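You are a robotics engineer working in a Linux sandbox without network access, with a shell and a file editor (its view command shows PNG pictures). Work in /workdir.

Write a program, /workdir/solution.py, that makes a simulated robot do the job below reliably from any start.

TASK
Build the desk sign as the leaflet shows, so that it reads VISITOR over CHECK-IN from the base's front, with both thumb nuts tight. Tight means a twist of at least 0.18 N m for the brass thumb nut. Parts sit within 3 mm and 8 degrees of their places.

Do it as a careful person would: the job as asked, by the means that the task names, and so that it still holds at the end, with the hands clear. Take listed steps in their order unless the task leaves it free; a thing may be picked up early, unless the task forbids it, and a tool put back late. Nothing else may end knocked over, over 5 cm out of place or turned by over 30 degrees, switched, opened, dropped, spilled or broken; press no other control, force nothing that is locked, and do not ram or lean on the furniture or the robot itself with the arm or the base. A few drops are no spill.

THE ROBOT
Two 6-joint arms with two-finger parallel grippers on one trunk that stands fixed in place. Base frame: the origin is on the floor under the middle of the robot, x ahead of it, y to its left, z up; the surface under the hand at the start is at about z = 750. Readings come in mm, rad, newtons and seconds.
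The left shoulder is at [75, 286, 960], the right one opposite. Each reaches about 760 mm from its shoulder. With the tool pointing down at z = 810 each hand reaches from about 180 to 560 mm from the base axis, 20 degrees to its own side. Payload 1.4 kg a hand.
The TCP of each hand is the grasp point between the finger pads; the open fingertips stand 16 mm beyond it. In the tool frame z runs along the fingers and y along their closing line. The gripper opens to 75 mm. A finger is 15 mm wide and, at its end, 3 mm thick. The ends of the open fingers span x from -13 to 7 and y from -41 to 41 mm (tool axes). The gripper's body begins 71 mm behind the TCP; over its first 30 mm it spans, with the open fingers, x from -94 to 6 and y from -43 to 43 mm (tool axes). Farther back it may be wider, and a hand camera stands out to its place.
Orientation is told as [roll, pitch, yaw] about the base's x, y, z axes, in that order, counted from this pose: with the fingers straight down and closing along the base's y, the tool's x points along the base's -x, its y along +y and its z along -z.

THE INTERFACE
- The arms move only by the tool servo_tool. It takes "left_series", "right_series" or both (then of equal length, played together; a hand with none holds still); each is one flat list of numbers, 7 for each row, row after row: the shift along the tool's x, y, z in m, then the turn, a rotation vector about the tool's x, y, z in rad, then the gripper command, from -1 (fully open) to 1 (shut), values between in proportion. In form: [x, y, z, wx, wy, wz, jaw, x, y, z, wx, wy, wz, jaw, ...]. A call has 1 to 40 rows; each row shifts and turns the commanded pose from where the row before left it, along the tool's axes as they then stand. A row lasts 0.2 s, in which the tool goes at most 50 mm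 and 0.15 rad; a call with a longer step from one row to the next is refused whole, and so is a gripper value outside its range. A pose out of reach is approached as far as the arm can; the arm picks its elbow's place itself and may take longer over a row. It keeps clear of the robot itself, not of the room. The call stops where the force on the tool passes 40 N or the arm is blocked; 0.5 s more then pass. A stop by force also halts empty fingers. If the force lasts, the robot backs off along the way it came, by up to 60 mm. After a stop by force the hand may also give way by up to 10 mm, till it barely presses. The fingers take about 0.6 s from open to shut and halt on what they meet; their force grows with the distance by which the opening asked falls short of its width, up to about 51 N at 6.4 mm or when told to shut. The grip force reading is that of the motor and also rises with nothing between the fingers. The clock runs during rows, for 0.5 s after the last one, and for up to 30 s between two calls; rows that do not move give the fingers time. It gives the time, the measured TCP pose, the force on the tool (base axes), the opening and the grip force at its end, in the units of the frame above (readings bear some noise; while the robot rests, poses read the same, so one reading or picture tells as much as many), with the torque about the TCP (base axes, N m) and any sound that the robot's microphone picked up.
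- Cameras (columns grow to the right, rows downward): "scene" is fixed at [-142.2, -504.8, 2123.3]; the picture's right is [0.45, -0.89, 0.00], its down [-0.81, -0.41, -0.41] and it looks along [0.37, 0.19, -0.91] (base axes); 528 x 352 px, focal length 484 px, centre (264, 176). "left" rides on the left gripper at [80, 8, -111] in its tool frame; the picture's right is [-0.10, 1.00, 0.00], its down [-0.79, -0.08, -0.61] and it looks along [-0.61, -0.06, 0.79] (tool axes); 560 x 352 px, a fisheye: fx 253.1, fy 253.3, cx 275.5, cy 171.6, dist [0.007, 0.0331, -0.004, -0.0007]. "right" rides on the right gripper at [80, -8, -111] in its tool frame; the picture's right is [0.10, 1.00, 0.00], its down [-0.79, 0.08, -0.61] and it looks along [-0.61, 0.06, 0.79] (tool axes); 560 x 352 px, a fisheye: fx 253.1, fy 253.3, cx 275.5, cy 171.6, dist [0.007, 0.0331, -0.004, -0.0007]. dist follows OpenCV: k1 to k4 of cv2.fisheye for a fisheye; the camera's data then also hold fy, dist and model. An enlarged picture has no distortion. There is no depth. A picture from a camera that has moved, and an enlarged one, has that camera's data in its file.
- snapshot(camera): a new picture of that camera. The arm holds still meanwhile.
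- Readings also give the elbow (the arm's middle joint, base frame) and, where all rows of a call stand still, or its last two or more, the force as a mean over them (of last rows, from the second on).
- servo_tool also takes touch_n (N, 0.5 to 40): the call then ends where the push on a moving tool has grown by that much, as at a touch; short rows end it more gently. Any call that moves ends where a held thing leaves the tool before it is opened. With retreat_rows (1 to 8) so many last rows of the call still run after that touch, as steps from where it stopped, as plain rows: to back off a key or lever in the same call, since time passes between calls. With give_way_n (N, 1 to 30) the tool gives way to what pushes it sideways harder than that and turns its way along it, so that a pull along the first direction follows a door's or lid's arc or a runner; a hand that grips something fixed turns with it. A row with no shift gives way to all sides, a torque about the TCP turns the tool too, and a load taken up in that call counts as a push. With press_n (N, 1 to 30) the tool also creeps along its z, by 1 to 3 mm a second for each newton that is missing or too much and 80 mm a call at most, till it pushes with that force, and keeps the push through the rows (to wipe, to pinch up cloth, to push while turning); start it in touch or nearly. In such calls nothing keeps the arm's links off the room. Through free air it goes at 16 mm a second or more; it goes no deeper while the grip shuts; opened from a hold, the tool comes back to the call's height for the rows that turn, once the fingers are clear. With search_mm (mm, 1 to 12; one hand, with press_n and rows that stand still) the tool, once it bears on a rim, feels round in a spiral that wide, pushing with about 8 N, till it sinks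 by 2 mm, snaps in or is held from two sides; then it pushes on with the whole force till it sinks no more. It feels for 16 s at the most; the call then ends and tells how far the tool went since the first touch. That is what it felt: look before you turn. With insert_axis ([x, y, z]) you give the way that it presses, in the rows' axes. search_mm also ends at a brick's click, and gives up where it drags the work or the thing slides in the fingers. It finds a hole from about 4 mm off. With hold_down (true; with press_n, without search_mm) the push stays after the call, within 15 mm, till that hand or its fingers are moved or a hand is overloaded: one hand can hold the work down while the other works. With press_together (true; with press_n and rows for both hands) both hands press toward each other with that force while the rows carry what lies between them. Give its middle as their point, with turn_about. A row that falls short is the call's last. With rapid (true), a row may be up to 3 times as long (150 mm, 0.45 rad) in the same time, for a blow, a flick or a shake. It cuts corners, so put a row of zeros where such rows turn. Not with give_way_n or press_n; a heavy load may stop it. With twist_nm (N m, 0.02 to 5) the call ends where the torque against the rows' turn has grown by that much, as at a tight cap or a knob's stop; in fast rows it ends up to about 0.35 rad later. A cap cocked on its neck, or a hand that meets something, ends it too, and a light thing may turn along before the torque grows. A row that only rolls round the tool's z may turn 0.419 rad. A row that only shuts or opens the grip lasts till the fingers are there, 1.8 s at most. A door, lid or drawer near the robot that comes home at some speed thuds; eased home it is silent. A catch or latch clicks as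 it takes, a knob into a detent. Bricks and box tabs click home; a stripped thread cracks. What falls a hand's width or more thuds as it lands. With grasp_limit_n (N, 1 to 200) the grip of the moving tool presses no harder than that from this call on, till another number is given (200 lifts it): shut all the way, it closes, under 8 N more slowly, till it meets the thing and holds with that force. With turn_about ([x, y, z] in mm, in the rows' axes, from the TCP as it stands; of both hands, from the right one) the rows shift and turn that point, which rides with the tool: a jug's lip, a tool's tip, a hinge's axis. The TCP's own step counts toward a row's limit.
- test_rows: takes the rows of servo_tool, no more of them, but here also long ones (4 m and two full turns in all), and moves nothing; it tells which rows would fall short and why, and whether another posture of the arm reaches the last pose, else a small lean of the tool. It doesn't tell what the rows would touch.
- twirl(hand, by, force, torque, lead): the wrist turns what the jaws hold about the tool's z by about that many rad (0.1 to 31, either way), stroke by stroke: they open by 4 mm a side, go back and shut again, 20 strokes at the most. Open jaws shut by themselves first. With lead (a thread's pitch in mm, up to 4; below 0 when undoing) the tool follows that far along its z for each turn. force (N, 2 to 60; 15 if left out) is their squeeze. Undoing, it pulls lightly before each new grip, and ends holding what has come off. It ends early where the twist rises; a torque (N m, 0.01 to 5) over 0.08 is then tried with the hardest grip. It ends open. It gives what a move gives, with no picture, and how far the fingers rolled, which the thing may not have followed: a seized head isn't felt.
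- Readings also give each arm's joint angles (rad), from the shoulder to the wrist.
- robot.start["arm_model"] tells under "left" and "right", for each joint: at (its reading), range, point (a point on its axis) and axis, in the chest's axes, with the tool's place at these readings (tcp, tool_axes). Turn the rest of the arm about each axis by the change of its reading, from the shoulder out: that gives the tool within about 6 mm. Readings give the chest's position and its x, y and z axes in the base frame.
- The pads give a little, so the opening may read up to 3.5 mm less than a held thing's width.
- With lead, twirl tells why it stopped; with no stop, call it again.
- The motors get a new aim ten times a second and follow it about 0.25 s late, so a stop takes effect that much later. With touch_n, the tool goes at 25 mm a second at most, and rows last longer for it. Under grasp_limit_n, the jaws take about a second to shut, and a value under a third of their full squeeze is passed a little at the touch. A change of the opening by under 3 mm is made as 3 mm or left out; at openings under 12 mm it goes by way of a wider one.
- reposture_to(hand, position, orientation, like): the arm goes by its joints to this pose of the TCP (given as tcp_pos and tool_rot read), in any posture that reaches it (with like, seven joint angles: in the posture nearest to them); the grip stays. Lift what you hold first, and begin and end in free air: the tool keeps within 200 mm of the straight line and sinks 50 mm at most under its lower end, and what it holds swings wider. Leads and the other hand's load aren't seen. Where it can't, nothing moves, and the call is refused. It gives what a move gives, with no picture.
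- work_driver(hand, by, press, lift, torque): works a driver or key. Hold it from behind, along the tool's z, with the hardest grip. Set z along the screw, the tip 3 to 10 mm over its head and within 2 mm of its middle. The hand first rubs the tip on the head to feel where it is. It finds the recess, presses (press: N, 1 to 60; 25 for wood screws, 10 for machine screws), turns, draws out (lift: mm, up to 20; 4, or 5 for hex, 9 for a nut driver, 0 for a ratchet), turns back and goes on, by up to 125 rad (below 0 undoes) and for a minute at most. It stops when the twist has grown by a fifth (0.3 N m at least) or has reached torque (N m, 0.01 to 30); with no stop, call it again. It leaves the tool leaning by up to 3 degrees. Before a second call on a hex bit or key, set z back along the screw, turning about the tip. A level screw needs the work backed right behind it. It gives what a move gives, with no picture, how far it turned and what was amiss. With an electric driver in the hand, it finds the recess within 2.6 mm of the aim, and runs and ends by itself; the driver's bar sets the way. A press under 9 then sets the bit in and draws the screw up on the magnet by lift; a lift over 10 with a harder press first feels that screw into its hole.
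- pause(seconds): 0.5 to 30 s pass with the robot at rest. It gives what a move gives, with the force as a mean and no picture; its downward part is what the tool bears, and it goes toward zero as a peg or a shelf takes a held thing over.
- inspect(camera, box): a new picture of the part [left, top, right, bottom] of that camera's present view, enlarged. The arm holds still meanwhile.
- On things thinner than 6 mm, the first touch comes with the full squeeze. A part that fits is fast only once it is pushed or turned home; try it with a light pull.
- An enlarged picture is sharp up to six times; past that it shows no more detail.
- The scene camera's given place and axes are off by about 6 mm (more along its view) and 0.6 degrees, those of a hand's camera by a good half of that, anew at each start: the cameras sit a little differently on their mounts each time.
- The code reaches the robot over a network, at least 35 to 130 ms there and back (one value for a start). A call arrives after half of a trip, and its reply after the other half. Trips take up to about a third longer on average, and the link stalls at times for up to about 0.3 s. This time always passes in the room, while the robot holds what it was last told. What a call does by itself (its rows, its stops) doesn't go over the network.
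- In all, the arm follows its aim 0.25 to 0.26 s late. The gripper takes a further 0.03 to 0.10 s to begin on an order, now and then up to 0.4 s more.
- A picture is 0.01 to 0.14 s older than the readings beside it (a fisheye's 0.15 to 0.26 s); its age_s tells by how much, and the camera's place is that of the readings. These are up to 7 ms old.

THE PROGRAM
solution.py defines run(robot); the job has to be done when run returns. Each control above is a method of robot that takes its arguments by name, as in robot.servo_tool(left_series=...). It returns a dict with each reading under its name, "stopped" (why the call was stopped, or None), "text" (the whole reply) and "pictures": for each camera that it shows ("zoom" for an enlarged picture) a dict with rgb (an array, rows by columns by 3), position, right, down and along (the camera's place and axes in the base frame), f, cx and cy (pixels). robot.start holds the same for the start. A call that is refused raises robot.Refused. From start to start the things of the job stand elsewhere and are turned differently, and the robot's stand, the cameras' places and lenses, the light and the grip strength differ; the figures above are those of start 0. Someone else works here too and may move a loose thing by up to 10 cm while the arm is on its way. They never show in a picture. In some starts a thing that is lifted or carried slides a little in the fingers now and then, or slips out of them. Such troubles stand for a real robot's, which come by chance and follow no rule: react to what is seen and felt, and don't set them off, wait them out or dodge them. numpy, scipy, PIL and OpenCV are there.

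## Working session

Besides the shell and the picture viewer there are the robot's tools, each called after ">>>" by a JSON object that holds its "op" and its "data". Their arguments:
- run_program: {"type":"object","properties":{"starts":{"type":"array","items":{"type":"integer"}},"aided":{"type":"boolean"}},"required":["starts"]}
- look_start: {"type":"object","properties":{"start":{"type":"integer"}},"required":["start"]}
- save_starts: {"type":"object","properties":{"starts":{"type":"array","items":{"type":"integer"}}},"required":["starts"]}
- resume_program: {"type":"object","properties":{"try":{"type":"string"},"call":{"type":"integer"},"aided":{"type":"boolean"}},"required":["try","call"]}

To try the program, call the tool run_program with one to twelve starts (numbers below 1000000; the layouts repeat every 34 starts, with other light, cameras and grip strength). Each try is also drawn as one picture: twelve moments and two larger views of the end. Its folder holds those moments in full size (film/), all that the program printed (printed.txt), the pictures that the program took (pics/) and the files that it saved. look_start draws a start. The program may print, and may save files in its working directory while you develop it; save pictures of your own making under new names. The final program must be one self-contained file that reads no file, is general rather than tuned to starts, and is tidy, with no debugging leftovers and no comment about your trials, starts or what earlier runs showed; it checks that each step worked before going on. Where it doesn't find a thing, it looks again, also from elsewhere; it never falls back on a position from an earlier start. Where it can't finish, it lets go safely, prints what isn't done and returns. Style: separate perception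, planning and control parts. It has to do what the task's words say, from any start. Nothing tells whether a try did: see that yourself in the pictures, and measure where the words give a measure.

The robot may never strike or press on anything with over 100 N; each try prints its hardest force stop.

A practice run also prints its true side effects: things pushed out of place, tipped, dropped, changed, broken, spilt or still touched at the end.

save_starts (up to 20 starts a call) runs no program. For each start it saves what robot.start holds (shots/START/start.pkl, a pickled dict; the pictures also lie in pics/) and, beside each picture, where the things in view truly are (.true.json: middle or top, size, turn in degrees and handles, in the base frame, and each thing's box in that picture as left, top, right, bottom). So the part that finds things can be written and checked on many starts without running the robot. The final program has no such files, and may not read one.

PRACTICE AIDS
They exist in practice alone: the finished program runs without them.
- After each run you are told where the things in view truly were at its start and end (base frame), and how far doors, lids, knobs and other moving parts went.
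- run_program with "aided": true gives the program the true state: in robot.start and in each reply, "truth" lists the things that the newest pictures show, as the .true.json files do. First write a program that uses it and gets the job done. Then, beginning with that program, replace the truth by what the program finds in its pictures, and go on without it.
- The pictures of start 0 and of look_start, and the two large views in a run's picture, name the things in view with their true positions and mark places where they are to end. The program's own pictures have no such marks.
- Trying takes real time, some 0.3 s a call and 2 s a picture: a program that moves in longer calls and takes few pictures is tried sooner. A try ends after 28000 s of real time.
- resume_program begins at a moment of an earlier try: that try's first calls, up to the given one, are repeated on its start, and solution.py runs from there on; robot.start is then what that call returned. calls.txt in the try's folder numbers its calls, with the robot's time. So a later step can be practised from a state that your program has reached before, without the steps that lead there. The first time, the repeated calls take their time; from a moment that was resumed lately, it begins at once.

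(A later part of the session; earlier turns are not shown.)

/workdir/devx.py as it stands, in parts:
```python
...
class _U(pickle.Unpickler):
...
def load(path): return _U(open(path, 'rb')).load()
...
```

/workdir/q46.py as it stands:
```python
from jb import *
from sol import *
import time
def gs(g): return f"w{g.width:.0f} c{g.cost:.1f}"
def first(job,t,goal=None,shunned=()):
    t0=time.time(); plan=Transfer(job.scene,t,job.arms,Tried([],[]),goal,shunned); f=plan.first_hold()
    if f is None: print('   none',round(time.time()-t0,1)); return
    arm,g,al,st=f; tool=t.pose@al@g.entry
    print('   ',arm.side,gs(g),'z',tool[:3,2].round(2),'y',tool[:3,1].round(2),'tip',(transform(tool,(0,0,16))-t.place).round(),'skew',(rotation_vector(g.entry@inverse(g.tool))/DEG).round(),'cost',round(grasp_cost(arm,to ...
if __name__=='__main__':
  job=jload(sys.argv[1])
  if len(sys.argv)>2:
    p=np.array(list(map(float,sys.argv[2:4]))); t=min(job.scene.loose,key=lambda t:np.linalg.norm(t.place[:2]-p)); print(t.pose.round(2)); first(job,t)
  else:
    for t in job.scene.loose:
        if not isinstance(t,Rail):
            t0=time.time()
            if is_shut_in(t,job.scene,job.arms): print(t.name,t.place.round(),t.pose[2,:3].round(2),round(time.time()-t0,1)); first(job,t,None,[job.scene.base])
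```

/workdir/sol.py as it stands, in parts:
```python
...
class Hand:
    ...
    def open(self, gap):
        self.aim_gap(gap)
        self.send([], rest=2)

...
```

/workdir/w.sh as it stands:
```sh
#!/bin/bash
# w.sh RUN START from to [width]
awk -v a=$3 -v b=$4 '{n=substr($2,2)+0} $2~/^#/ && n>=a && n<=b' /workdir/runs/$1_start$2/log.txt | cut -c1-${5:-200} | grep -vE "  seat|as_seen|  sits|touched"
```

>>> {"op": "run_program", "data": {"starts": [204,208,209,210,211,212,215,217,218,222,226,228]}}

```text
start 204: the program ran to its end; ended at 2127 s after 954 calls; force stops 0; side effects: none; picture: runs/044_start204/film.png
truly, at the start (base frame, mm): slotted rail middle [465.0, -249.0, 771.0], turned -92.0 degrees; top rail middle [403.0, -247.0, 769.0], turned -92.0 degrees; letter c tile middle [186.0, -86.0, 774.0], turned 82.0 degrees; letter h tile middle [357.0, -541.0, 779.0], turned -90.0 degrees; letter e tile middle [517.0, 153.0, 774.0], turned -179.0 degrees; letter c tile middle [271.0, -726.0, 774.0], turned -159.0 degrees; letter k tile middle [562.0, -603.0, 774.0], turned -175.0 degrees; dash tile middle [344.0, 164.0, 774.0], turned 169.0 degrees; letter i tile middle [350.0, 50.0, 779.0], turned -90.0 degrees; letter n tile middle [153.0, -597.0, 774.0], turned 66.0 degrees; letter v tile middle [287.0, 190.0, 774.0], turned -121.0 degrees; letter i tile middle [432.0, -593.0, 779.0], turned -90.0 degrees; letter s tile middle [425.0, 102.0, 779.0], turned -90.0 degrees; letter i tile middle [313.0, -691.0, 774.0], turned 169.0 degrees; letter t tile middle [218.0, 56.0, 774.0], turned -65.0 degrees; letter o tile middle [506.0, -478.0, 774.0], turned -56.0 degrees
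truly, at the end (base frame, mm): slotted rail middle [310.0, -249.0, 821.0], turned -90.0 degrees; top rail middle [310.0, -249.0, 875.0], turned -90.0 degrees; letter c tile middle [310.0, -130.0, 789.0], turned -91.0 degrees; letter h tile middle [310.0, -164.0, 789.0], turned -90.0 degrees; letter e tile middle [309.0, -198.0, 789.0], turned -90.0 degrees; letter c tile middle [309.0, -232.0, 789.0], turned -90.0 degrees; letter k tile middle [309.0, -266.0, 789.0], turned -89.0 degrees; dash tile middle [310.0, -300.0, 789.0], turned -90.0 degrees; letter i tile middle [309.0, -334.0, 789.0], turned -89.0 degrees; letter n tile middle [309.0, -368.0, 789.0], turned -89.0 degrees; letter v tile middle [310.0, -147.0, 845.0], turned -90.0 degrees; letter i tile middle [310.0, -181.0, 845.0], turned -90.0 degrees; letter s tile middle [309.0, -215.0, 845.0], turned -90.0 degrees; letter i tile middle [309.0, -249.0, 845.0], turned -90.0 degrees; letter t tile middle [309.0, -283.0, 845.0], turned -90.0 degrees; letter o tile middle [309.0, -317.0, 845.0], turned -90.0 degrees
trouble: None
t 2127 recoveries 0 due 0

start 208: the program ran to its end; ended at 2447 s after 1110 calls; force stops 0; side effects: none; picture: runs/044_start208/film.png
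truly, at the start (base frame, mm): slotted rail middle [528.0, -176.0, 771.0], turned 95.0 degrees; top rail middle [454.0, -200.0, 769.0], turned -90.0 degrees; letter c tile middle [196.0, 117.0, 774.0], turned 150.0 degrees; letter h tile middle [399.0, -500.0, 779.0], turned -90.0 degrees; letter e tile middle [578.0, 148.0, 774.0], turned 143.0 degrees; letter c tile middle [416.0, -623.0, 774.0], turned 4.0 degrees; letter k tile middle [599.0, -567.0, 774.0], turned 90.0 degrees; dash tile middle [419.0, 229.0, 774.0], turned -14.0 degrees; letter i tile middle [400.0, 100.0, 779.0], turned -90.0 degrees; letter n tile middle [201.0, -407.0, 774.0], turned 159.0 degrees; letter v tile middle [194.0, -79.0, 774.0], turned 132.0 degrees; letter i tile middle [474.0, -552.0, 779.0], turned -90.0 degrees; letter s tile middle [475.0, 152.0, 779.0], turned -90.0 degrees; letter i tile middle [213.0, -340.0, 774.0], turned 167.0 degrees; letter t tile middle [265.0, -159.0, 774.0], turned -108.0 degrees; letter o tile middle [557.0, -433.0, 774.0], turned 80.0 degrees
truly, at the end (base frame, mm): slotted rail middle [359.0, -199.0, 821.0], turned -90.0 degrees; top rail middle [360.0, -199.0, 875.0], turned -90.0 degrees; letter c tile middle [359.0, -80.0, 789.0], turned -91.0 degrees; letter h tile middle [359.0, -114.0, 789.0], turned -90.0 degrees; letter e tile middle [359.0, -148.0, 789.0], turned -90.0 degrees; letter c tile middle [359.0, -182.0, 789.0], turned -91.0 degrees; letter k tile middle [359.0, -217.0, 789.0], turned -90.0 degrees; dash tile middle [359.0, -250.0, 789.0], turned -89.0 degrees; letter i tile middle [358.0, -131.0, 845.0], turned -90.0 degrees; letter n tile middle [359.0, -319.0, 789.0], turned -90.0 degrees; letter v tile middle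 [358.0, -97.0, 845.0], turned -90.0 degrees; letter i tile middle [358.0, -199.0, 845.0], turned -90.0 degrees; letter s tile middle [358.0, -165.0, 845.0], turned -90.0 degrees; letter i tile middle [359.0, -284.0, 789.0], turned -90.0 degrees; letter t tile middle [359.0, -233.0, 845.0], turned -90.0 degrees; letter o tile middle [358.0, -267.0, 845.0], turned -90.0 degrees
trouble: None
t 2447 recoveries 2 due 0

start 209: the program ran to its end; ended at 2224 s after 999 calls; force stops 0; side effects: none; picture: runs/044_start209/film.png
truly, at the start (base frame, mm): slotted rail middle [516.0, -150.0, 771.0], turned -90.0 degrees; top rail middle [454.0, -150.0, 769.0], turned -90.0 degrees; letter c tile middle [244.0, 169.0, 774.0], turned -66.0 degrees; letter h tile middle [400.0, -449.0, 779.0], turned -93.0 degrees; letter e tile middle [584.0, 92.0, 774.0], turned 25.0 degrees; letter c tile middle [243.0, -409.0, 774.0], turned -49.0 degrees; letter k tile middle [516.0, -410.0, 774.0], turned -56.0 degrees; dash tile middle [217.0, 88.0, 774.0], turned 69.0 degrees; letter i tile middle [399.0, 150.0, 779.0], turned -90.0 degrees; letter n tile middle [267.0, -95.0, 774.0], turned -80.0 degrees; letter v tile middle [356.0, 311.0, 774.0], turned -171.0 degrees; letter i tile middle [472.0, -504.0, 779.0], turned -93.0 degrees; letter s tile middle [474.0, 202.0, 779.0], turned -90.0 degrees; letter i tile middle [239.0, -220.0, 774.0], turned -13.0 degrees; letter t tile middle [256.0, 23.0, 774.0], turned -75.0 degrees; letter o tile middle [532.0, -356.0, 774.0], turned 85.0 degrees
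truly, at the end (base frame, mm): slotted rail middle [360.0, -149.0, 821.0], turned -90.0 degrees; top rail middle [360.0, -148.0, 875.0], turned -90.0 degrees; letter c tile middle [360.0, -132.0, 789.0], turned -91.0 degrees; letter h tile middle [360.0, -64.0, 789.0], turned -90.0 degrees; letter e tile middle [359.0, -98.0, 789.0], turned -90.0 degrees; letter c tile middle [360.0, -30.0, 789.0], turned -91.0 degrees; letter k tile middle [359.0, -166.0, 789.0], turned -90.0 degrees; dash tile middle [359.0, -200.0, 789.0], turned -90.0 degrees; letter i tile middle [360.0, -80.0, 845.0], turned -91.0 degrees; letter n tile middle [359.0, -268.0, 789.0], turned -90.0 degrees; letter v tile middle [360.0, -46.0, 845.0], turned -89.0 degrees; letter i tile middle [360.0, -149.0, 845.0], turned -91.0 degrees; letter i tile middle [359.0, -234.0, 789.0], turned -90.0 degrees; letter t tile middle [360.0, -182.0, 845.0], turned -90.0 degrees; letter o tile middle [360.0, -216.0, 845.0], turned -90.0 degrees; letter r tile middle [360.0, -251.0, 845.0], turned -91.0 degrees
trouble: None
t 2224 recoveries 1 due 0

start 210: the program ran to its end; ended at 2411 s after 1093 calls; force stops 0; side effects: none; picture: runs/044_start210/film.png
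truly, at the start (base frame, mm): slotted rail middle [466.0, -200.0, 771.0], turned -90.0 degrees; top rail middle [404.0, -200.0, 769.0], turned -90.0 degrees; letter c tile middle [213.0, 135.0, 774.0], turned -4.0 degrees; letter h tile middle [349.0, -500.0, 779.0], turned -90.0 degrees; letter e tile middle [496.0, 26.0, 774.0], turned -67.0 degrees; letter c tile middle [319.0, -612.0, 774.0], turned 14.0 degrees; letter k tile middle [517.0, -536.0, 774.0], turned 166.0 degrees; dash tile middle [211.0, 51.0, 774.0], turned 29.0 degrees; letter i tile middle [350.0, 100.0, 779.0], turned -90.0 degrees; letter n tile middle [368.0, -611.0, 774.0], turned 39.0 degrees; letter v tile middle [243.0, 255.0, 774.0], turned 94.0 degrees; letter i tile middle [424.0, -552.0, 779.0], turned -90.0 degrees; letter s tile middle [425.0, 152.0, 779.0], turned -90.0 degrees; letter i tile middle [349.0, -552.0, 779.0], turned -90.0 degrees; letter t tile middle [222.0, -250.0, 774.0], turned 147.0 degrees; letter o tile middle [493.0, -414.0, 774.0], turned -163.0 degrees
truly, at the end (base frame, mm): slotted rail middle [310.0, -199.0, 821.0], turned -90.0 degrees; top rail middle [309.0, -199.0, 875.0], turned -90.0 degrees; letter c tile middle [310.0, -80.0, 789.0], turned -91.0 degrees; letter h tile middle [310.0, -114.0, 789.0], turned -90.0 degrees; letter e tile middle [310.0, -148.0, 789.0], turned -90.0 degrees; letter c tile middle [310.0, -183.0, 789.0], turned -90.0 degrees; letter k tile middle [309.0, -216.0, 789.0], turned -90.0 degrees; dash tile middle [309.0, -250.0, 789.0], turned -90.0 degrees; letter i tile middle [309.0, -284.0, 789.0], turned -90.0 degrees; letter n tile middle [309.0, -318.0, 789.0], turned -89.0 degrees; letter v tile middle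 [310.0, -97.0, 845.0], turned -90.0 degrees; letter i tile middle [310.0, -199.0, 845.0], turned -90.0 degrees; letter s tile middle [310.0, -165.0, 845.0], turned -90.0 degrees; letter i tile middle [310.0, -131.0, 845.0], turned -90.0 degrees; letter t tile middle [309.0, -233.0, 845.0], turned -90.0 degrees; letter o tile middle [309.0, -266.0, 845.0], turned -90.0 degrees
trouble: None
t 2411 recoveries 2 due 0

start 211: the program ran to its end; ended at 2369 s after 1060 calls; force stops 0; side effects: none; picture: runs/044_start211/film.png
truly, at the start (base frame, mm): slotted rail middle [567.0, -248.0, 771.0], turned -86.0 degrees; top rail middle [505.0, -252.0, 769.0], turned -86.0 degrees; letter c tile middle [292.0, 73.0, 774.0], turned -154.0 degrees; letter h tile middle [440.0, -537.0, 779.0], turned -90.0 degrees; letter e tile middle [597.0, 15.0, 774.0], turned 81.0 degrees; letter c tile middle [327.0, -307.0, 774.0], turned -155.0 degrees; letter k tile middle [627.0, -487.0, 774.0], turned -5.0 degrees; dash tile middle [295.0, -26.0, 774.0], turned 81.0 degrees; letter i tile middle [455.0, 58.0, 779.0], turned -93.0 degrees; letter n tile middle [406.0, -669.0, 774.0], turned -37.0 degrees; letter v tile middle [380.0, 62.0, 779.0], turned -93.0 degrees; letter i tile middle [515.0, -588.0, 779.0], turned -90.0 degrees; letter s tile middle [532.0, 107.0, 779.0], turned -93.0 degrees; letter i tile middle [310.0, -670.0, 774.0], turned -70.0 degrees; letter t tile middle [285.0, -239.0, 774.0], turned 165.0 degrees; letter o tile middle [572.0, -551.0, 774.0], turned -122.0 degrees
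truly, at the end (base frame, mm): slotted rail middle [409.0, -249.0, 821.0], turned -90.0 degrees; top rail middle [409.0, -248.0, 875.0], turned -90.0 degrees; letter c tile middle [408.0, -232.0, 789.0], turned -91.0 degrees; letter h tile middle [408.0, -164.0, 789.0], turned -90.0 degrees; letter e tile middle [409.0, -198.0, 789.0], turned -90.0 degrees; letter c tile middle [409.0, -130.0, 789.0], turned -91.0 degrees; letter k tile middle [408.0, -266.0, 789.0], turned -90.0 degrees; dash tile middle [409.0, -300.0, 789.0], turned -89.0 degrees; letter i tile middle [409.0, -334.0, 789.0], turned -90.0 degrees; letter n tile middle [409.0, -368.0, 789.0], turned -90.0 degrees; letter v tile middle [408.0, -147.0, 845.0], turned -89.0 degrees; letter i tile middle [408.0, -181.0, 845.0], turned -90.0 degrees; letter s tile middle [408.0, -215.0, 845.0], turned -90.0 degrees; letter i tile middle [409.0, -249.0, 845.0], turned -91.0 degrees; letter t tile middle [408.0, -283.0, 845.0], turned -90.0 degrees; letter o tile middle [409.0, -317.0, 845.0], turned -89.0 degrees
trouble: None
t 2369 recoveries 0 due 0

start 212: the program ran to its end; ended at 2096 s after 945 calls; force stops 0; side effects: none; picture: runs/044_start212/film.png
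truly, at the start (base frame, mm): slotted rail middle [516.0, -245.0, 771.0], turned -87.0 degrees; top rail middle [454.0, -247.0, 769.0], turned -87.0 degrees; letter c tile middle [351.0, 216.0, 774.0], turned 77.0 degrees; letter h tile middle [399.0, -550.0, 779.0], turned -90.0 degrees; letter e tile middle [596.0, 130.0, 774.0], turned 80.0 degrees; letter c tile middle [225.0, -521.0, 774.0], turned -137.0 degrees; letter k tile middle [438.0, -450.0, 774.0], turned -150.0 degrees; dash tile middle [235.0, -144.0, 774.0], turned 143.0 degrees; letter i tile middle [400.0, 50.0, 779.0], turned -90.0 degrees; letter n tile middle [229.0, -637.0, 774.0], turned -39.0 degrees; letter v tile middle [231.0, -241.0, 774.0], turned -61.0 degrees; letter i tile middle [474.0, -602.0, 779.0], turned -90.0 degrees; letter s tile middle [475.0, 102.0, 779.0], turned -90.0 degrees; letter i tile middle [251.0, -439.0, 774.0], turned -144.0 degrees; letter t tile middle [263.0, -191.0, 774.0], turned 140.0 degrees; letter o tile middle [619.0, -654.0, 774.0], turned -124.0 degrees
truly, at the end (base frame, mm): slotted rail middle [360.0, -249.0, 821.0], turned -90.0 degrees; top rail middle [360.0, -249.0, 875.0], turned -90.0 degrees; letter c tile middle [359.0, -232.0, 789.0], turned -90.0 degrees; letter h tile middle [359.0, -164.0, 789.0], turned -90.0 degrees; letter e tile middle [359.0, -198.0, 789.0], turned -90.0 degrees; letter c tile middle [359.0, -131.0, 789.0], turned -89.0 degrees; letter k tile middle [360.0, -267.0, 789.0], turned -90.0 degrees; dash tile middle [359.0, -301.0, 789.0], turned -90.0 degrees; letter i tile middle [360.0, -181.0, 845.0], turned -90.0 degrees; letter n tile middle [359.0, -369.0, 789.0], turned -90.0 degrees; letter v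 tile middle [360.0, -148.0, 845.0], turned -90.0 degrees; letter i tile middle [360.0, -249.0, 845.0], turned -91.0 degrees; letter s tile middle [360.0, -215.0, 845.0], turned -90.0 degrees; letter i tile middle [359.0, -334.0, 789.0], turned -91.0 degrees; letter t tile middle [360.0, -284.0, 845.0], turned -90.0 degrees; letter o tile middle [360.0, -317.0, 845.0], turned -89.0 degrees
trouble: None
t 2096 recoveries 0 due 0

start 215: the program ran to its end; ended at 2398 s after 1035 calls; force stops 0; side effects: none; picture: runs/044_start215/film.png
truly, at the start (base frame, mm): slotted rail middle [517.0, -84.0, 771.0], turned -85.0 degrees; top rail middle [455.0, -89.0, 769.0], turned -85.0 degrees; letter c tile middle [266.0, 387.0, 774.0], turned 8.0 degrees; letter h tile middle [399.0, -400.0, 779.0], turned -90.0 degrees; letter e tile middle [578.0, 139.0, 774.0], turned -61.0 degrees; letter c tile middle [350.0, -542.0, 774.0], turned 90.0 degrees; letter k tile middle [541.0, -440.0, 774.0], turned 91.0 degrees; dash tile middle [217.0, 244.0, 774.0], turned -150.0 degrees; letter i tile middle [399.0, 200.0, 779.0], turned -90.0 degrees; letter n tile middle [276.0, -288.0, 774.0], turned -130.0 degrees; letter v tile middle [234.0, 83.0, 774.0], turned 10.0 degrees; letter i tile middle [474.0, -452.0, 779.0], turned -90.0 degrees; letter s tile middle [474.0, 252.0, 779.0], turned -90.0 degrees; letter i tile middle [399.0, -452.0, 779.0], turned -90.0 degrees; letter t tile middle [399.0, 148.0, 779.0], turned -90.0 degrees; letter o tile middle [658.0, -378.0, 774.0], turned 122.0 degrees
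truly, at the end (base frame, mm): slotted rail middle [360.0, -98.0, 821.0], turned -90.0 degrees; top rail middle [359.0, -98.0, 875.0], turned -90.0 degrees; letter c tile middle [359.0, -82.0, 789.0], turned -90.0 degrees; letter h tile middle [359.0, -14.0, 789.0], turned -91.0 degrees; letter c tile middle [360.0, 20.0, 789.0], turned -91.0 degrees; letter k tile middle [359.0, -116.0, 789.0], turned -90.0 degrees; dash tile middle [359.0, -150.0, 789.0], turned -90.0 degrees; letter i tile middle [359.0, -184.0, 789.0], turned -90.0 degrees; letter n tile middle [359.0, -218.0, 789.0], turned -90.0 degrees; letter v tile middle [360.0, 3.0, 845.0], turned -90.0 degrees; letter i tile middle [359.0, -30.0, 845.0], turned -91.0 degrees; letter t tile middle [359.0, -132.0, 845.0], turned -91.0 degrees; letter o tile middle [358.0, -166.0, 845.0], turned -90.0 degrees; letter r tile middle [358.0, -200.0, 845.0], turned -90.0 degrees; brass thumb nut middle [360.0, 53.0, 888.0], turned -97.0 degrees; brass thumb nut middle [359.0, -251.0, 888.0], turned 95.0 degrees
trouble: None
t 2398 recoveries 1 due 0

start 217: the program ran to its end; ended at 999 s after 385 calls; force stops 0; side effects: none; picture: runs/044_start217/film.png
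truly, at the start (base frame, mm): slotted rail middle [516.0, -150.0, 771.0], turned -90.0 degrees; top rail middle [454.0, -150.0, 769.0], turned -90.0 degrees; letter c tile middle [263.0, 228.0, 774.0], turned 31.0 degrees; letter h tile middle [399.0, -450.0, 779.0], turned -90.0 degrees; letter e tile middle [540.0, 207.0, 774.0], turned 120.0 degrees; letter c tile middle [262.0, -288.0, 774.0], turned -91.0 degrees; letter k tile middle [590.0, -536.0, 774.0], turned -99.0 degrees; dash tile middle [418.0, 273.0, 774.0], turned -40.0 degrees; letter i tile middle [399.0, 150.0, 779.0], turned -90.0 degrees; letter n tile middle [399.0, -398.0, 779.0], turned -90.0 degrees; letter v tile middle [270.0, -24.0, 774.0], turned 25.0 degrees; letter i tile middle [474.0, -502.0, 779.0], turned -90.0 degrees; letter s tile middle [474.0, 202.0, 779.0], turned -90.0 degrees; letter i tile middle [231.0, -437.0, 774.0], turned -170.0 degrees; letter t tile middle [268.0, -80.0, 774.0], turned -41.0 degrees; letter o tile middle [646.0, -373.0, 774.0], turned 32.0 degrees
truly, at the end (base frame, mm): slotted rail middle [505.0, -147.0, 771.0], turned -85.0 degrees; top rail middle [454.0, -150.0, 769.0], turned -90.0 degrees; letter c tile middle [360.0, -133.0, 789.0], turned -90.0 degrees; letter h tile middle [360.0, -65.0, 789.0], turned -90.0 degrees; letter e tile middle [360.0, -99.0, 789.0], turned -90.0 degrees; letter c tile middle [359.0, -31.0, 789.0], turned -90.0 degrees; letter k tile middle [585.0, -360.0, 756.0], turned -94.0 degrees; letter i tile middle [399.0, 150.0, 779.0], turned -90.0 degrees; letter n tile middle [399.0, -398.0, 779.0], turned -90.0 degrees; letter i tile middle [474.0, -502.0, 779.0], turned -90.0 degrees; letter s tile middle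 [474.0, 202.0, 779.0], turned -90.0 degrees; letter i tile middle [231.0, -437.0, 774.0], turned -170.0 degrees; letter t tile middle [268.0, -80.0, 774.0], turned -41.0 degrees; letter o tile middle [262.0, -221.0, 774.0], turned 93.0 degrees; letter r tile middle [453.0, 48.0, 774.0], turned -96.0 degrees; brass thumb nut middle [325.0, 98.0, 771.0], turned -90.0 degrees
t 999 recoveries 9 due 17 tile K in slot 5 of the lower row

start 218: the program ran to its end; ended at 2247 s after 1003 calls; force stops 0; side effects: none; picture: runs/044_start218/film.png
truly, at the start (base frame, mm): slotted rail middle [466.0, -250.0, 771.0], turned -89.0 degrees; top rail middle [404.0, -250.0, 769.0], turned -89.0 degrees; letter c tile middle [350.0, 102.0, 779.0], turned -90.0 degrees; letter h tile middle [349.0, -550.0, 779.0], turned -90.0 degrees; letter e tile middle [492.0, 15.0, 774.0], turned -125.0 degrees; letter c tile middle [149.0, -537.0, 774.0], turned 145.0 degrees; letter k tile middle [458.0, -669.0, 774.0], turned 153.0 degrees; dash tile middle [206.0, 134.0, 774.0], turned -123.0 degrees; letter i tile middle [350.0, 50.0, 779.0], turned -90.0 degrees; letter n tile middle [179.0, -488.0, 774.0], turned -15.0 degrees; letter v tile middle [268.0, 215.0, 774.0], turned 91.0 degrees; letter i tile middle [424.0, -602.0, 779.0], turned -90.0 degrees; letter s tile middle [425.0, 102.0, 779.0], turned -90.0 degrees; letter i tile middle [203.0, -248.0, 774.0], turned 0.0 degrees; letter t tile middle [308.0, 204.0, 774.0], turned -129.0 degrees; letter o tile middle [494.0, -620.0, 774.0], turned 142.0 degrees
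truly, at the end (base frame, mm): slotted rail middle [310.0, -249.0, 821.0], turned -90.0 degrees; top rail middle [309.0, -248.0, 875.0], turned -90.0 degrees; letter c tile middle [309.0, -233.0, 789.0], turned -89.0 degrees; letter h tile middle [309.0, -164.0, 789.0], turned -90.0 degrees; letter e tile middle [309.0, -198.0, 789.0], turned -89.0 degrees; letter c tile middle [309.0, -130.0, 789.0], turned -91.0 degrees; letter k tile middle [309.0, -266.0, 789.0], turned -89.0 degrees; dash tile middle [309.0, -300.0, 789.0], turned -90.0 degrees; letter i tile middle [309.0, -334.0, 789.0], turned -90.0 degrees; letter n tile middle [309.0, -368.0, 789.0], turned -89.0 degrees; letter v tile middle [309.0, -146.0, 845.0], turned -90.0 degrees; letter i tile middle [309.0, -249.0, 845.0], turned -91.0 degrees; letter s tile middle [309.0, -215.0, 845.0], turned -90.0 degrees; letter i tile middle [309.0, -181.0, 845.0], turned -90.0 degrees; letter t tile middle [309.0, -282.0, 845.0], turned -90.0 degrees; letter o tile middle [309.0, -317.0, 845.0], turned -89.0 degrees
trouble: None
t 2246 recoveries 1 due 0

start 222: the program ran to its end; ended at 2210 s after 963 calls; force stops 0; side effects: none; picture: runs/044_start222/film.png
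truly, at the start (base frame, mm): slotted rail middle [565.0, -199.0, 771.0], turned -87.0 degrees; top rail middle [504.0, -202.0, 769.0], turned -87.0 degrees; letter c tile middle [450.0, 152.0, 779.0], turned -90.0 degrees; letter h tile middle [449.0, -500.0, 779.0], turned -90.0 degrees; letter e tile middle [495.0, 228.0, 774.0], turned -21.0 degrees; letter c tile middle [303.0, -526.0, 774.0], turned 168.0 degrees; letter k tile middle [611.0, -558.0, 774.0], turned 89.0 degrees; dash tile middle [340.0, -211.0, 774.0], turned 96.0 degrees; letter i tile middle [450.0, 100.0, 779.0], turned -90.0 degrees; letter n tile middle [283.0, -329.0, 774.0], turned 40.0 degrees; letter v tile middle [333.0, 48.0, 774.0], turned 158.0 degrees; letter i tile middle [524.0, -552.0, 779.0], turned -90.0 degrees; letter s tile middle [525.0, 152.0, 779.0], turned -90.0 degrees; letter i tile middle [441.0, -399.0, 774.0], turned 177.0 degrees; letter t tile middle [304.0, -55.0, 774.0], turned 100.0 degrees; letter o tile middle [674.0, -580.0, 774.0], turned -95.0 degrees
truly, at the end (base frame, mm): slotted rail middle [409.0, -199.0, 821.0], turned -90.0 degrees; top rail middle [409.0, -199.0, 875.0], turned -90.0 degrees; letter c tile middle [409.0, -182.0, 789.0], turned -90.0 degrees; letter h tile middle [409.0, -114.0, 789.0], turned -90.0 degrees; letter e tile middle [409.0, -149.0, 789.0], turned -91.0 degrees; letter c tile middle [409.0, -80.0, 789.0], turned -91.0 degrees; letter k tile middle [409.0, -217.0, 789.0], turned -90.0 degrees; dash tile middle [409.0, -251.0, 789.0], turned -90.0 degrees; letter i tile middle [408.0, -131.0, 845.0], turned -90.0 degrees; letter n tile middle [409.0, -318.0, 789.0], turned -89.0 degrees; letter v tile middle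 [408.0, -97.0, 845.0], turned -89.0 degrees; letter i tile middle [408.0, -199.0, 845.0], turned -89.0 degrees; letter i tile middle [409.0, -284.0, 789.0], turned -90.0 degrees; letter t tile middle [408.0, -233.0, 845.0], turned -89.0 degrees; letter o tile middle [408.0, -267.0, 845.0], turned -90.0 degrees; letter r tile middle [408.0, -301.0, 845.0], turned -90.0 degrees
trouble: None
t 2210 recoveries 1 due 0

start 226: the program ran to its end; ended at 2206 s after 989 calls; force stops 0; side effects: none; picture: runs/044_start226/film.png
truly, at the start (base frame, mm): slotted rail middle [566.0, -229.0, 771.0], turned -93.0 degrees; top rail middle [505.0, -226.0, 769.0], turned -93.0 degrees; letter c tile middle [276.0, -76.0, 774.0], turned -92.0 degrees; letter h tile middle [449.0, -500.0, 779.0], turned -90.0 degrees; letter e tile middle [546.0, 218.0, 774.0], turned 180.0 degrees; letter c tile middle [272.0, -227.0, 774.0], turned -85.0 degrees; letter k tile middle [591.0, -556.0, 774.0], turned 161.0 degrees; dash tile middle [267.0, -10.0, 774.0], turned -167.0 degrees; letter i tile middle [449.0, 100.0, 779.0], turned -90.0 degrees; letter n tile middle [469.0, -646.0, 774.0], turned 8.0 degrees; letter v tile middle [423.0, 216.0, 774.0], turned 70.0 degrees; letter i tile middle [524.0, -552.0, 779.0], turned -90.0 degrees; letter s tile middle [524.0, 152.0, 779.0], turned -90.0 degrees; letter i tile middle [448.0, -401.0, 774.0], turned 14.0 degrees; letter t tile middle [253.0, 133.0, 774.0], turned 99.0 degrees; letter o tile middle [563.0, -612.0, 774.0], turned -137.0 degrees
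truly, at the end (base frame, mm): slotted rail middle [410.0, -199.0, 821.0], turned -90.0 degrees; top rail middle [410.0, -199.0, 875.0], turned -90.0 degrees; letter c tile middle [409.0, -182.0, 789.0], turned -90.0 degrees; letter h tile middle [409.0, -114.0, 789.0], turned -90.0 degrees; letter e tile middle [409.0, -148.0, 789.0], turned -90.0 degrees; letter c tile middle [409.0, -80.0, 789.0], turned -90.0 degrees; letter k tile middle [409.0, -216.0, 789.0], turned -90.0 degrees; dash tile middle [409.0, -250.0, 789.0], turned -90.0 degrees; letter i tile middle [410.0, -131.0, 845.0], turned -91.0 degrees; letter n tile middle [409.0, -318.0, 789.0], turned -89.0 degrees; letter v tile middle [410.0, -97.0, 845.0], turned -90.0 degrees; letter i tile middle [409.0, -198.0, 845.0], turned -90.0 degrees; letter s tile middle [410.0, -165.0, 845.0], turned -90.0 degrees; letter i tile middle [409.0, -284.0, 789.0], turned -91.0 degrees; letter t tile middle [409.0, -232.0, 845.0], turned -90.0 degrees; letter o tile middle [409.0, -267.0, 845.0], turned -91.0 degrees
trouble: None
t 2206 recoveries 0 due 0

start 228: the program ran to its end; ended at 2173 s after 967 calls; force stops 0; side effects: none; picture: runs/044_start228/film.png
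truly, at the start (base frame, mm): slotted rail middle [566.0, -250.0, 771.0], turned -90.0 degrees; top rail middle [504.0, -250.0, 769.0], turned -90.0 degrees; letter c tile middle [394.0, 178.0, 774.0], turned 146.0 degrees; letter h tile middle [449.0, -550.0, 779.0], turned -90.0 degrees; letter e tile middle [524.0, 155.0, 774.0], turned 65.0 degrees; letter c tile middle [369.0, -713.0, 774.0], turned 76.0 degrees; letter k tile middle [521.0, -446.0, 774.0], turned 12.0 degrees; dash tile middle [375.0, 102.0, 779.0], turned -90.0 degrees; letter i tile middle [450.0, 50.0, 779.0], turned -90.0 degrees; letter n tile middle [304.0, -543.0, 774.0], turned 41.0 degrees; letter v tile middle [329.0, -307.0, 774.0], turned -41.0 degrees; letter i tile middle [524.0, -602.0, 779.0], turned -90.0 degrees; letter s tile middle [525.0, 102.0, 779.0], turned -90.0 degrees; letter i tile middle [307.0, -645.0, 774.0], turned 90.0 degrees; letter t tile middle [319.0, -143.0, 774.0], turned 114.0 degrees; letter o tile middle [576.0, -487.0, 774.0], turned 132.0 degrees
truly, at the end (base frame, mm): slotted rail middle [409.0, -249.0, 821.0], turned -90.0 degrees; top rail middle [410.0, -249.0, 875.0], turned -90.0 degrees; letter c tile middle [409.0, -130.0, 789.0], turned -91.0 degrees; letter h tile middle [409.0, -164.0, 789.0], turned -90.0 degrees; letter e tile middle [409.0, -198.0, 789.0], turned -90.0 degrees; letter c tile middle [409.0, -232.0, 789.0], turned -90.0 degrees; letter k tile middle [409.0, -266.0, 789.0], turned -90.0 degrees; dash tile middle [409.0, -300.0, 789.0], turned -90.0 degrees; letter i tile middle [409.0, -334.0, 789.0], turned -90.0 degrees; letter n tile middle [409.0, -368.0, 789.0], turned -90.0 degrees; letter v tile middle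 [408.0, -147.0, 845.0], turned -89.0 degrees; letter i tile middle [409.0, -181.0, 845.0], turned -90.0 degrees; letter s tile middle [408.0, -215.0, 845.0], turned -90.0 degrees; letter i tile middle [408.0, -249.0, 845.0], turned -91.0 degrees; letter t tile middle [409.0, -283.0, 845.0], turned -90.0 degrees; letter o tile middle [408.0, -317.0, 845.0], turned -90.0 degrees
trouble: None
t 2173 recoveries 0 due 0
```

```bash
cd /workdir && ./w.sh 044 217 195 390 210 | cut -c1-230 | head -120
```

```text
  410.3 #195   read Tile@[ 281 -169  765] ('', False)
  416.3 #197   read Tile@[ 281 -169  765] ('E', True)
  416.3 #197  pick right TileE@[ 281 -169  765] [ 281.4 -169.4  765. ] z[ 0. -1. -0.] yaw-120 w12 z[ 0.    0.87 -0.5 ] tip[ 0. -0. 13.] c1.0
  425.2 #200   confirm TileE@[ 284 -171  765] fit 0.69 [ 0.   0.  -0.6  2.2 -1.3  0.2] OK 1
  435.3 #207   in hand fit 0.86 (tool axes) [ 0.  -1.3 -0.   2.  -0.7  0.9]
  435.3 #207   held gap 11.7
  441.8 #209   in hand fit 0.61 (tool axes) [ 0.  -1.  -0.   2.  -0.5  1.2]
  447.0 #211    trim 5.4 (1.5, 1)
  455.6 #215  set down TileE@[ 256 -152  774] [ 256. -152.  774.] z[0. 0. 1.] yaw0
  455.6 #215  pick right TileE@[ 256 -152  774] [ 256. -152.  774.] z[0. 0. 1.] yaw0 w12 z[ 0.    0.34 -0.94] tip[ 0. -7. -1.] c0.2
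  459.6 #217   confirm TileE@[ 256 -150  774] fit 0.83 [ 0.  -0.   0.5  0.1  2.2  0.3] OK 1
  468.3 #223   in hand fit 0.84 (tool axes) [ 0.   1.1 -0.  -2.8 -0.3  0.3]
  468.3 #223   held gap 12.2
  471.6 #225   in hand fit 0.80 (tool axes) [ 0.   0.  -0.  -2.9 -0.3  0.5]
  477.6 #229   in hand fit 0.77 (tool axes) [ 0.   1.1 -0.  -0.  -0.2 -0.1]
  493.1 #237 STEP put_tile CHECK-IN 3
  493.1 #237  pick left TileC@[262 229 774] [262.  229.2 774. ] z[ 0. -0.  1.] yaw121 w12 z[ 0. -0. -1.] tip[0. 0. 0.] c0.0
  504.2 #240   confirm TileC@[263 229 774] fit 0.89 [-0.   0.  -0.4  0.8  0.3  0. ] OK 1
  511.7 #245   in hand fit 0.96 (tool axes) [-0.   0.3  0.  -0.5  0.3  0.3]
  511.7 #245   held gap 12.2
  517.6 #247   in hand fit 0.95 (tool axes) [-0.   0.8  0.  -0.8  0.3  0.7]
  525.6 #252  set down TileC@[268  28 774] [268.  28. 774.] z[0. 0. 1.] yaw-30
  525.6 #252  pick right TileC@[268  28 774] [268.  28. 774.] z[0. 0. 1.] yaw-30 w12 z[ 0.    0.17 -0.98] tip[ 0. -8.  7.] c0.7
  538.0 #255   confirm TileC@[271  31 774] fit 0.92 [-0.  -0.  -1.5  3.2  3.   0.2] OK 1
  546.7 #261   in hand fit 0.89 (tool axes) [ 0.   1.1 -0.  -1.5 -0.6 -0.3]
  546.7 #261   held gap 12.0
  551.1 #263   in hand fit 0.84 (tool axes) [ 0.   1.  -0.  -1.7 -0.6  0. ]
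  557.3 #267   in hand fit 0.71 (tool axes) [ 0.  -0.3 -0.   0.4 -0.2 -0.8]
  573.0 #275 STEP put_tile CHECK-IN 4
  573.0 #275  pick right TileK@[ 591 -536  774] [ 590.7 -536.5  774. ] z[-0. -0.  1.] yaw-8 w30 z[ 0.64  0.   -0.77] tip[ 5.  0. -6.] c1.0
  579.5 #277   confirm TileK@[ 590 -535  774] fit 0.96 [-0.   0.  -0.4 -0.6  1.2  0.2] OK 1
  583.9 #279    trim 3.9 (3.0, 2)
  591.0 #284   in hand fit 0.96 (tool axes) [ 0.   4.3 -0.  -3.1 -0.   2.2]
  591.0 #284   held gap 29.2
  595.1 #286   in hand fit 0.75 (tool axes) [ 0.  -2.2 -0.  -1.5 -0.  -0.3]
  599.5 #288    trim 15.3 (1.5, 1)
  605.9 #292  set down TileK@[ 508 -320  774] [ 508. -320.  774.] z[0. 0. 1.] yaw-30
  605.9 #292  pick right TileK@[ 508 -320  774] [ 508. -320.  774.] z[0. 0. 1.] yaw-30 w12 z[ 0.    0.17 -0.98] tip[ 0. -1.  7.] c0.5
  613.0 #295   confirm TileK@[ 508 -320  774] fit 0.00 [0. 0. 0. 0. 0. 0.] NOT THERE 1
  618.7 #299   confirm TileK@[ 508 -320  774] fit 0.00 [0. 0. 0. 0. 0. 0.] NOT THERE 2
  618.7 #299 TROUBLE a tile is not where it was None < pick handle advance fetch put_tile
  618.7 #299 STEP recover
  623.8 #302  search Tile [ 508. -320.  774.]
  635.0 #308  now ['Rail@[ 454 -150  764]', 'Tile-@[419 274 774]', 'TileI@[ 231 -438  774]', 'TileV@[269 -24 774]', 'TileT@[268 -80 774]', 'TileI@[ 475 -503  779]', 'TileO@[ 256 -224  774]', 'TileI@[400 150 779
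  635.0 #308 STEP put_tile CHECK-IN 4
  647.3 #310   read Tile@[ 584 -360  756] ('K', True)
  647.3 #310 TROUBLE there is no way to take a tile TileK@[ 584 -360  756] < advance fetch put_tile work run <module>
  647.3 #310 STEP recover
  676.6 #313  search Tile [ 584.16 -360.31  756.  ]
  686.6 #317  now ['Rail@[ 454 -150  764]', 'Tile-@[419 274 774]', 'TileI@[ 231 -438  774]', 'TileV@[269 -24 774]', 'TileT@[268 -80 774]', 'TileI@[ 475 -503  779]', 'TileO@[ 256 -224  774]', 'TileI@[400 150 779
  686.6 #317 STEP put_tile CHECK-IN 4
  689.9 #319   read Tile@[ 584 -360  756] ('K', False)
  689.9 #319 TROUBLE there is no way to take a tile TileK@[ 584 -360  756] < advance fetch put_tile work run <module>
  689.9 #319 STEP recover
  719.0 #322  search Tile [ 583.89 -360.27  756.  ]
  736.8 #329  now ['Rail@[ 454 -150  764]', 'Tile-@[419 274 774]', 'TileI@[ 231 -438  774]', 'TileV@[269 -24 774]', 'TileT@[268 -80 774]', 'TileI@[ 475 -503  779]', 'TileO@[ 256 -224  774]', 'TileI@[400 150 779
  736.8 #329 STEP put_tile CHECK-IN 4
  749.2 #332   read Tile@[ 586 -359  756] ('K', True)
  749.2 #332 TROUBLE there is no way to take a tile TileK@[ 586 -359  756] < advance fetch put_tile work run <module>
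  749.2 #332 STEP recover
  778.6 #335  search Tile [ 585.85 -359.01  756.  ]
  788.5 #339  now ['Rail@[ 454 -150  764]', 'Tile-@[419 274 774]', 'TileI@[ 231 -438  774]', 'TileV@[269 -24 774]', 'TileT@[268 -80 774]', 'TileI@[ 475 -503  779]', 'TileO@[ 256 -224  774]', 'TileI@[400 150 779
  788.5 #339 STEP put_tile CHECK-IN 4
  791.6 #341   read Tile@[ 584 -360  756] ('K', True)
  791.6 #341 TROUBLE there is no way to take a tile TileK@[ 584 -360  756] < advance fetch put_tile work run <module>
  791.6 #341 STEP recover
  820.9 #344  search Tile [ 584.2 -360.5  756. ]
  838.5 #351  now ['Rail@[ 454 -150  764]', 'Tile-@[419 274 774]', 'TileI@[ 231 -438  774]', 'TileV@[269 -24 774]', 'TileT@[268 -80 774]', 'TileI@[ 475 -503  779]', 'TileO@[ 256 -224  774]', 'TileI@[400 150 779
  838.5 #351 STEP put_tile CHECK-IN 4
  851.2 #354   read Tile@[ 585 -359  756] ('K', True)
  851.2 #354 TROUBLE there is no way to take a tile TileK@[ 585 -359  756] < advance fetch put_tile work run <module>
  851.2 #354 STEP recover
  880.0 #357  search Tile [ 585.46 -358.81  756.  ]
  890.0 #361  now ['Rail@[ 454 -150  764]', 'Tile-@[419 274 774]', 'TileI@[ 231 -438  774]', 'TileV@[269 -24 774]', 'TileT@[268 -80 774]', 'TileI@[ 475 -503  779]', 'TileO@[ 256 -224  774]', 'TileI@[400 150 779
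  890.0 #361 STEP put_tile CHECK-IN 4
  894.2 #363   read Tile@[ 584 -360  756] ('K', False)
  894.2 #363 TROUBLE there is no way to take a tile TileK@[ 584 -360  756] < advance fetch put_tile work run <module>
  894.2 #363 STEP recover
  924.2 #366  search Tile [ 584.07 -360.17  756.  ]
  941.7 #373  now ['Rail@[ 454 -150  764]', 'Tile-@[419 274 774]', 'TileI@[ 231 -438  774]', 'TileV@[269 -24 774]', 'TileT@[268 -80 774]', 'TileI@[ 475 -503  779]', 'TileO@[ 256 -224  774]', 'TileI@[400 150 779
  941.7 #373 STEP put_tile CHECK-IN 4
  954.4 #376   read Tile@[ 585 -359  756] ('K', True)
  954.4 #376 TROUBLE there is no way to take a tile TileK@[ 585 -359  756] < advance fetch put_tile work run <module>
  954.4 #376 STEP recover
  984.6 #379  search Tile [ 585.35 -358.64  756.  ]
  994.8 #383  now ['Rail@[ 454 -150  764]', 'Tile-@[419 274 774]', 'TileI@[ 231 -438  774]', 'TileV@[269 -24 774]', 'TileT@[268 -80 774]', 'TileI@[ 475 -503  779]', 'TileO@[ 256 -224  774]', 'TileI@[400 150 779
  994.8 #383 STEP put_tile CHECK-IN 4
  998.9 #385   read Tile@[ 584 -361  756] ('K', False)
  998.9 #385 TROUBLE there is no way to take a tile TileK@[ 584 -361  756] < advance fetch put_tile work run <module>
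```

```bash
cd /workdir && head -34 runs/044_start217/log.txt | cut -c1-120; grep -m1 " now " runs/044_start217/log.txt | cut -c1-600; for f in runs/04*/log.txt; do awk -v f=$f '/ scene /{s=1} /STEP/{if(s&&!d){d=1; if(r!=2||t!=15||n!=2||tr!=2||l!=1) print f,"rails",r,"tiles",t,"nuts",n,"trays",tr,"leaflet",l}} s&&!d&&/^ *Rail /{r++} s&&!d&&/^ *Tile /{t++} s&&!d&&/^ *Nut /{n++} s&&!d&&/^ *Tray /{tr++} s&&!d&&/^ *Leaflet /{l++}' $f; done
```

```text
    0.0 #0  survey
   74.5 #46 scene Base [ 359.7 -150.5  750. ] z[ 0. -0.  1.] yaw-0
   Tray [ 400. -450.  750.] z[0. 0. 1.] yaw0
   Tray [398. 152. 750.] z[0. 0. 1.] yaw0
   Leaflet [ 558.6 -132.7  750. ] z[-0.  0.  1.] yaw2
   Stand [ 3.5  0.7 -0. ] z[-0. -0.  1.] yaw0
   Cradle [ 485.2 -150.4  750. ] z[0. 0. 1.] yaw-0
   Rail [ 454.2 -150.3  763.6] z[0. 0. 1.] yaw-0
   Tile [419.  274.3 774. ] z[ 0. -0.  1.] yaw50
   Tile [540.3 207.1 774. ] z[-0.  0.  1.] yaw-149
   Tile [ 230.7 -437.7  774. ] z[ 0. -0.  1.] yaw-80
   Tile [262.  229.2 774. ] z[ 0. -0.  1.] yaw121
   Tile [269.1 -24.  774. ] z[ 0. -0.  1.] yaw116
   Tile [268.1 -80.2 774. ] z[0. 0. 1.] yaw48
   Tile [ 475.  -502.6  778.7] z[0. 0. 1.] yaw0
   Tile [ 590.7 -536.5  774. ] z[-0. -0.  1.] yaw-8
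   Tile [ 645.9 -372.9  774. ] z[ 0. -0.  1.] yaw123
   Tile [ 262.1 -288.3  774. ] z[ 0. -0.  1.] yaw-1
   Tile [400.  150.2 778.8] z[0. 0. 1.] yaw-1
   Tile [ 399.5 -398.4  778.9] z[ 0. -0.  1.] yaw-1
   Tile [475.6 202.5 778.8] z[-0.  0.  1.] yaw-0
   Tile [453.   47.9 774. ] z[ 0. -0.  1.] yaw173
   Tile [ 399.7 -450.6  778.8] z[ 0. -0.  1.] yaw-0
   Nut [324.9  98.2 770.4] z[-0. -0.  1.] yaw-2
   Nut [ 348.7 -507.5  770.8] z[ 0. -0.  1.] yaw-11
   74.5 #46 STEP clear_site
   74.5 #46 STEP put_tile CHECK-IN 0
  112.2 #48   read Tile@[ 231 -438  774] ('I', False)
  112.2 #49   read Tile@[ 475 -503  779] ('I', False)
  112.2 #50   read Tile@[ 591 -536  774] ('K', False)
  112.2 #51   read Tile@[ 400 -398  779] (None, False)
  112.2 #52   read Tile@[ 400 -451  779] ('H', False)
  119.2 #54   read Tile@[419 274 774] ('-', False)
  119.2 #55   read Tile@[262 229 774] ('C', False)
  635.0 #308  now ['Rail@[ 454 -150  764]', 'Tile-@[419 274 774]', 'TileI@[ 231 -438  774]', 'TileV@[269 -24 774]', 'TileT@[268 -80 774]', 'TileI@[ 475 -503  779]', 'TileO@[ 256 -224  774]', 'TileI@[400 150 779]', 'TileN@[ 400 -398  779]', 'TileS@[476 203 779]', 'TileR@[453  48 774]', 'Nut@[325  98 770]', 'Nut@[ 349 -508  771]', 'Rail@[ 505 -156  766]', 'Tile@[ 584 -360  756]']
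runs/042_start134/log.txt rails 2 tiles 14 nuts 2 trays 2 leaflet 1
runs/044_start217/log.txt rails 1 tiles 15 nuts 2 trays 2 leaflet 1
runs/044_start218/log.txt rails 2 tiles 16 nuts 2 trays 2 leaflet 1
```

View /workdir/runs/044_start217/film.png

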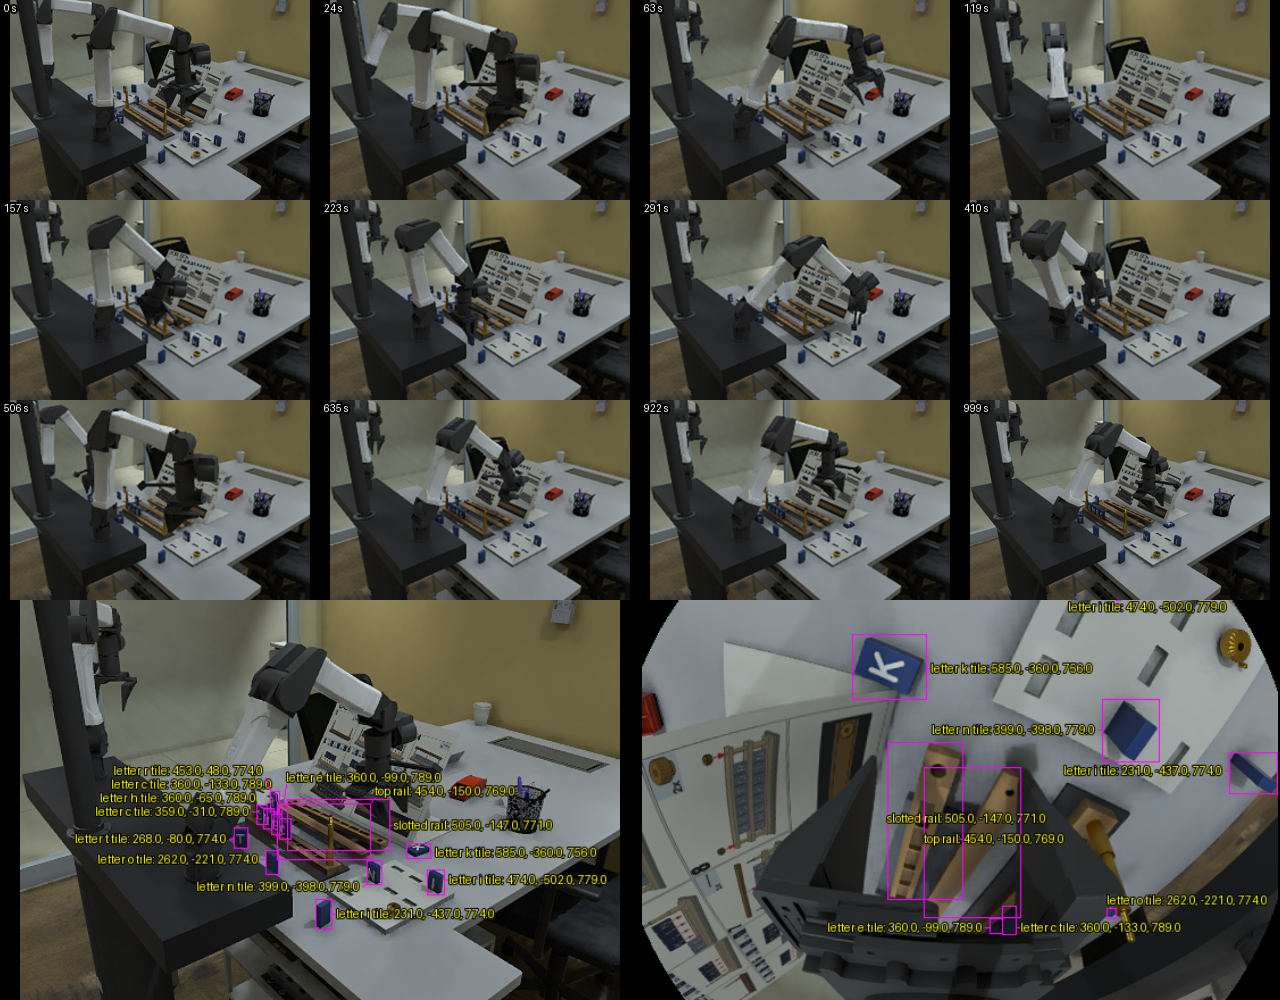

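```bash
cd /workdir && cat jb.py; cat > q55.py <<'E'
from jb import *
from sol import *
import pickle,io
d=_U(open(sys.argv[1],'rb')).load() if False else None
E
grep -n "def dump" -A8 devx.py | head -30; ls runs/044_start217 | grep -v "^k\|^d0" | head -40 | tr '\n' ' '; python q46.py runs/044_start217/job0308.pkl 584 -360
```

```text
from rd import *
import zlib, io
def jload(path):
    job=U(io.BytesIO(zlib.decompress(open(path,'rb').read()))).load(); return job
34:def dump(o, path):
35-    with open(path, 'wb') as f: _P(f).dump(o)
36-def load(path): return _U(open(path, 'rb')).load()
37-def _arm_state(self, d):
38-    self.__dict__.update(d)
39-    if 'footing' not in d and len(self.errors) == 35:
40-        e = self.errors.copy(); old = shift(*self.foot) @ twist_frame(e[6:12]) @ shift(*-self.foot)
41-        self.assume(e); self.footing = old; self.zeroing = np.zeros(3); self.carry(np.eye(4))
42-Arm.__setstate__ = _arm_state
calls.txt film film.png job0046.pkl job0094.pkl job0133.pkl job0237.pkl job0275.pkl job0299.pkl job0308.pkl job0310.pkl job0317.pkl job0319.pkl job0329.pkl job0332.pkl job0339.pkl job0341.pkl job0351.pkl job0354.pkl job0361.pkl job0363.pkl job0373.pkl job0376.pkl job0383.pkl log.txt pics printed.txt solution.py survey0.pkl [[  -0.     -0.08   -1.    584.16]
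 [  -0.     -1.      0.08 -360.31]
 [  -1.      0.      0.    756.  ]
 [   0.      0.      0.      1.  ]]
   none 18.4
```

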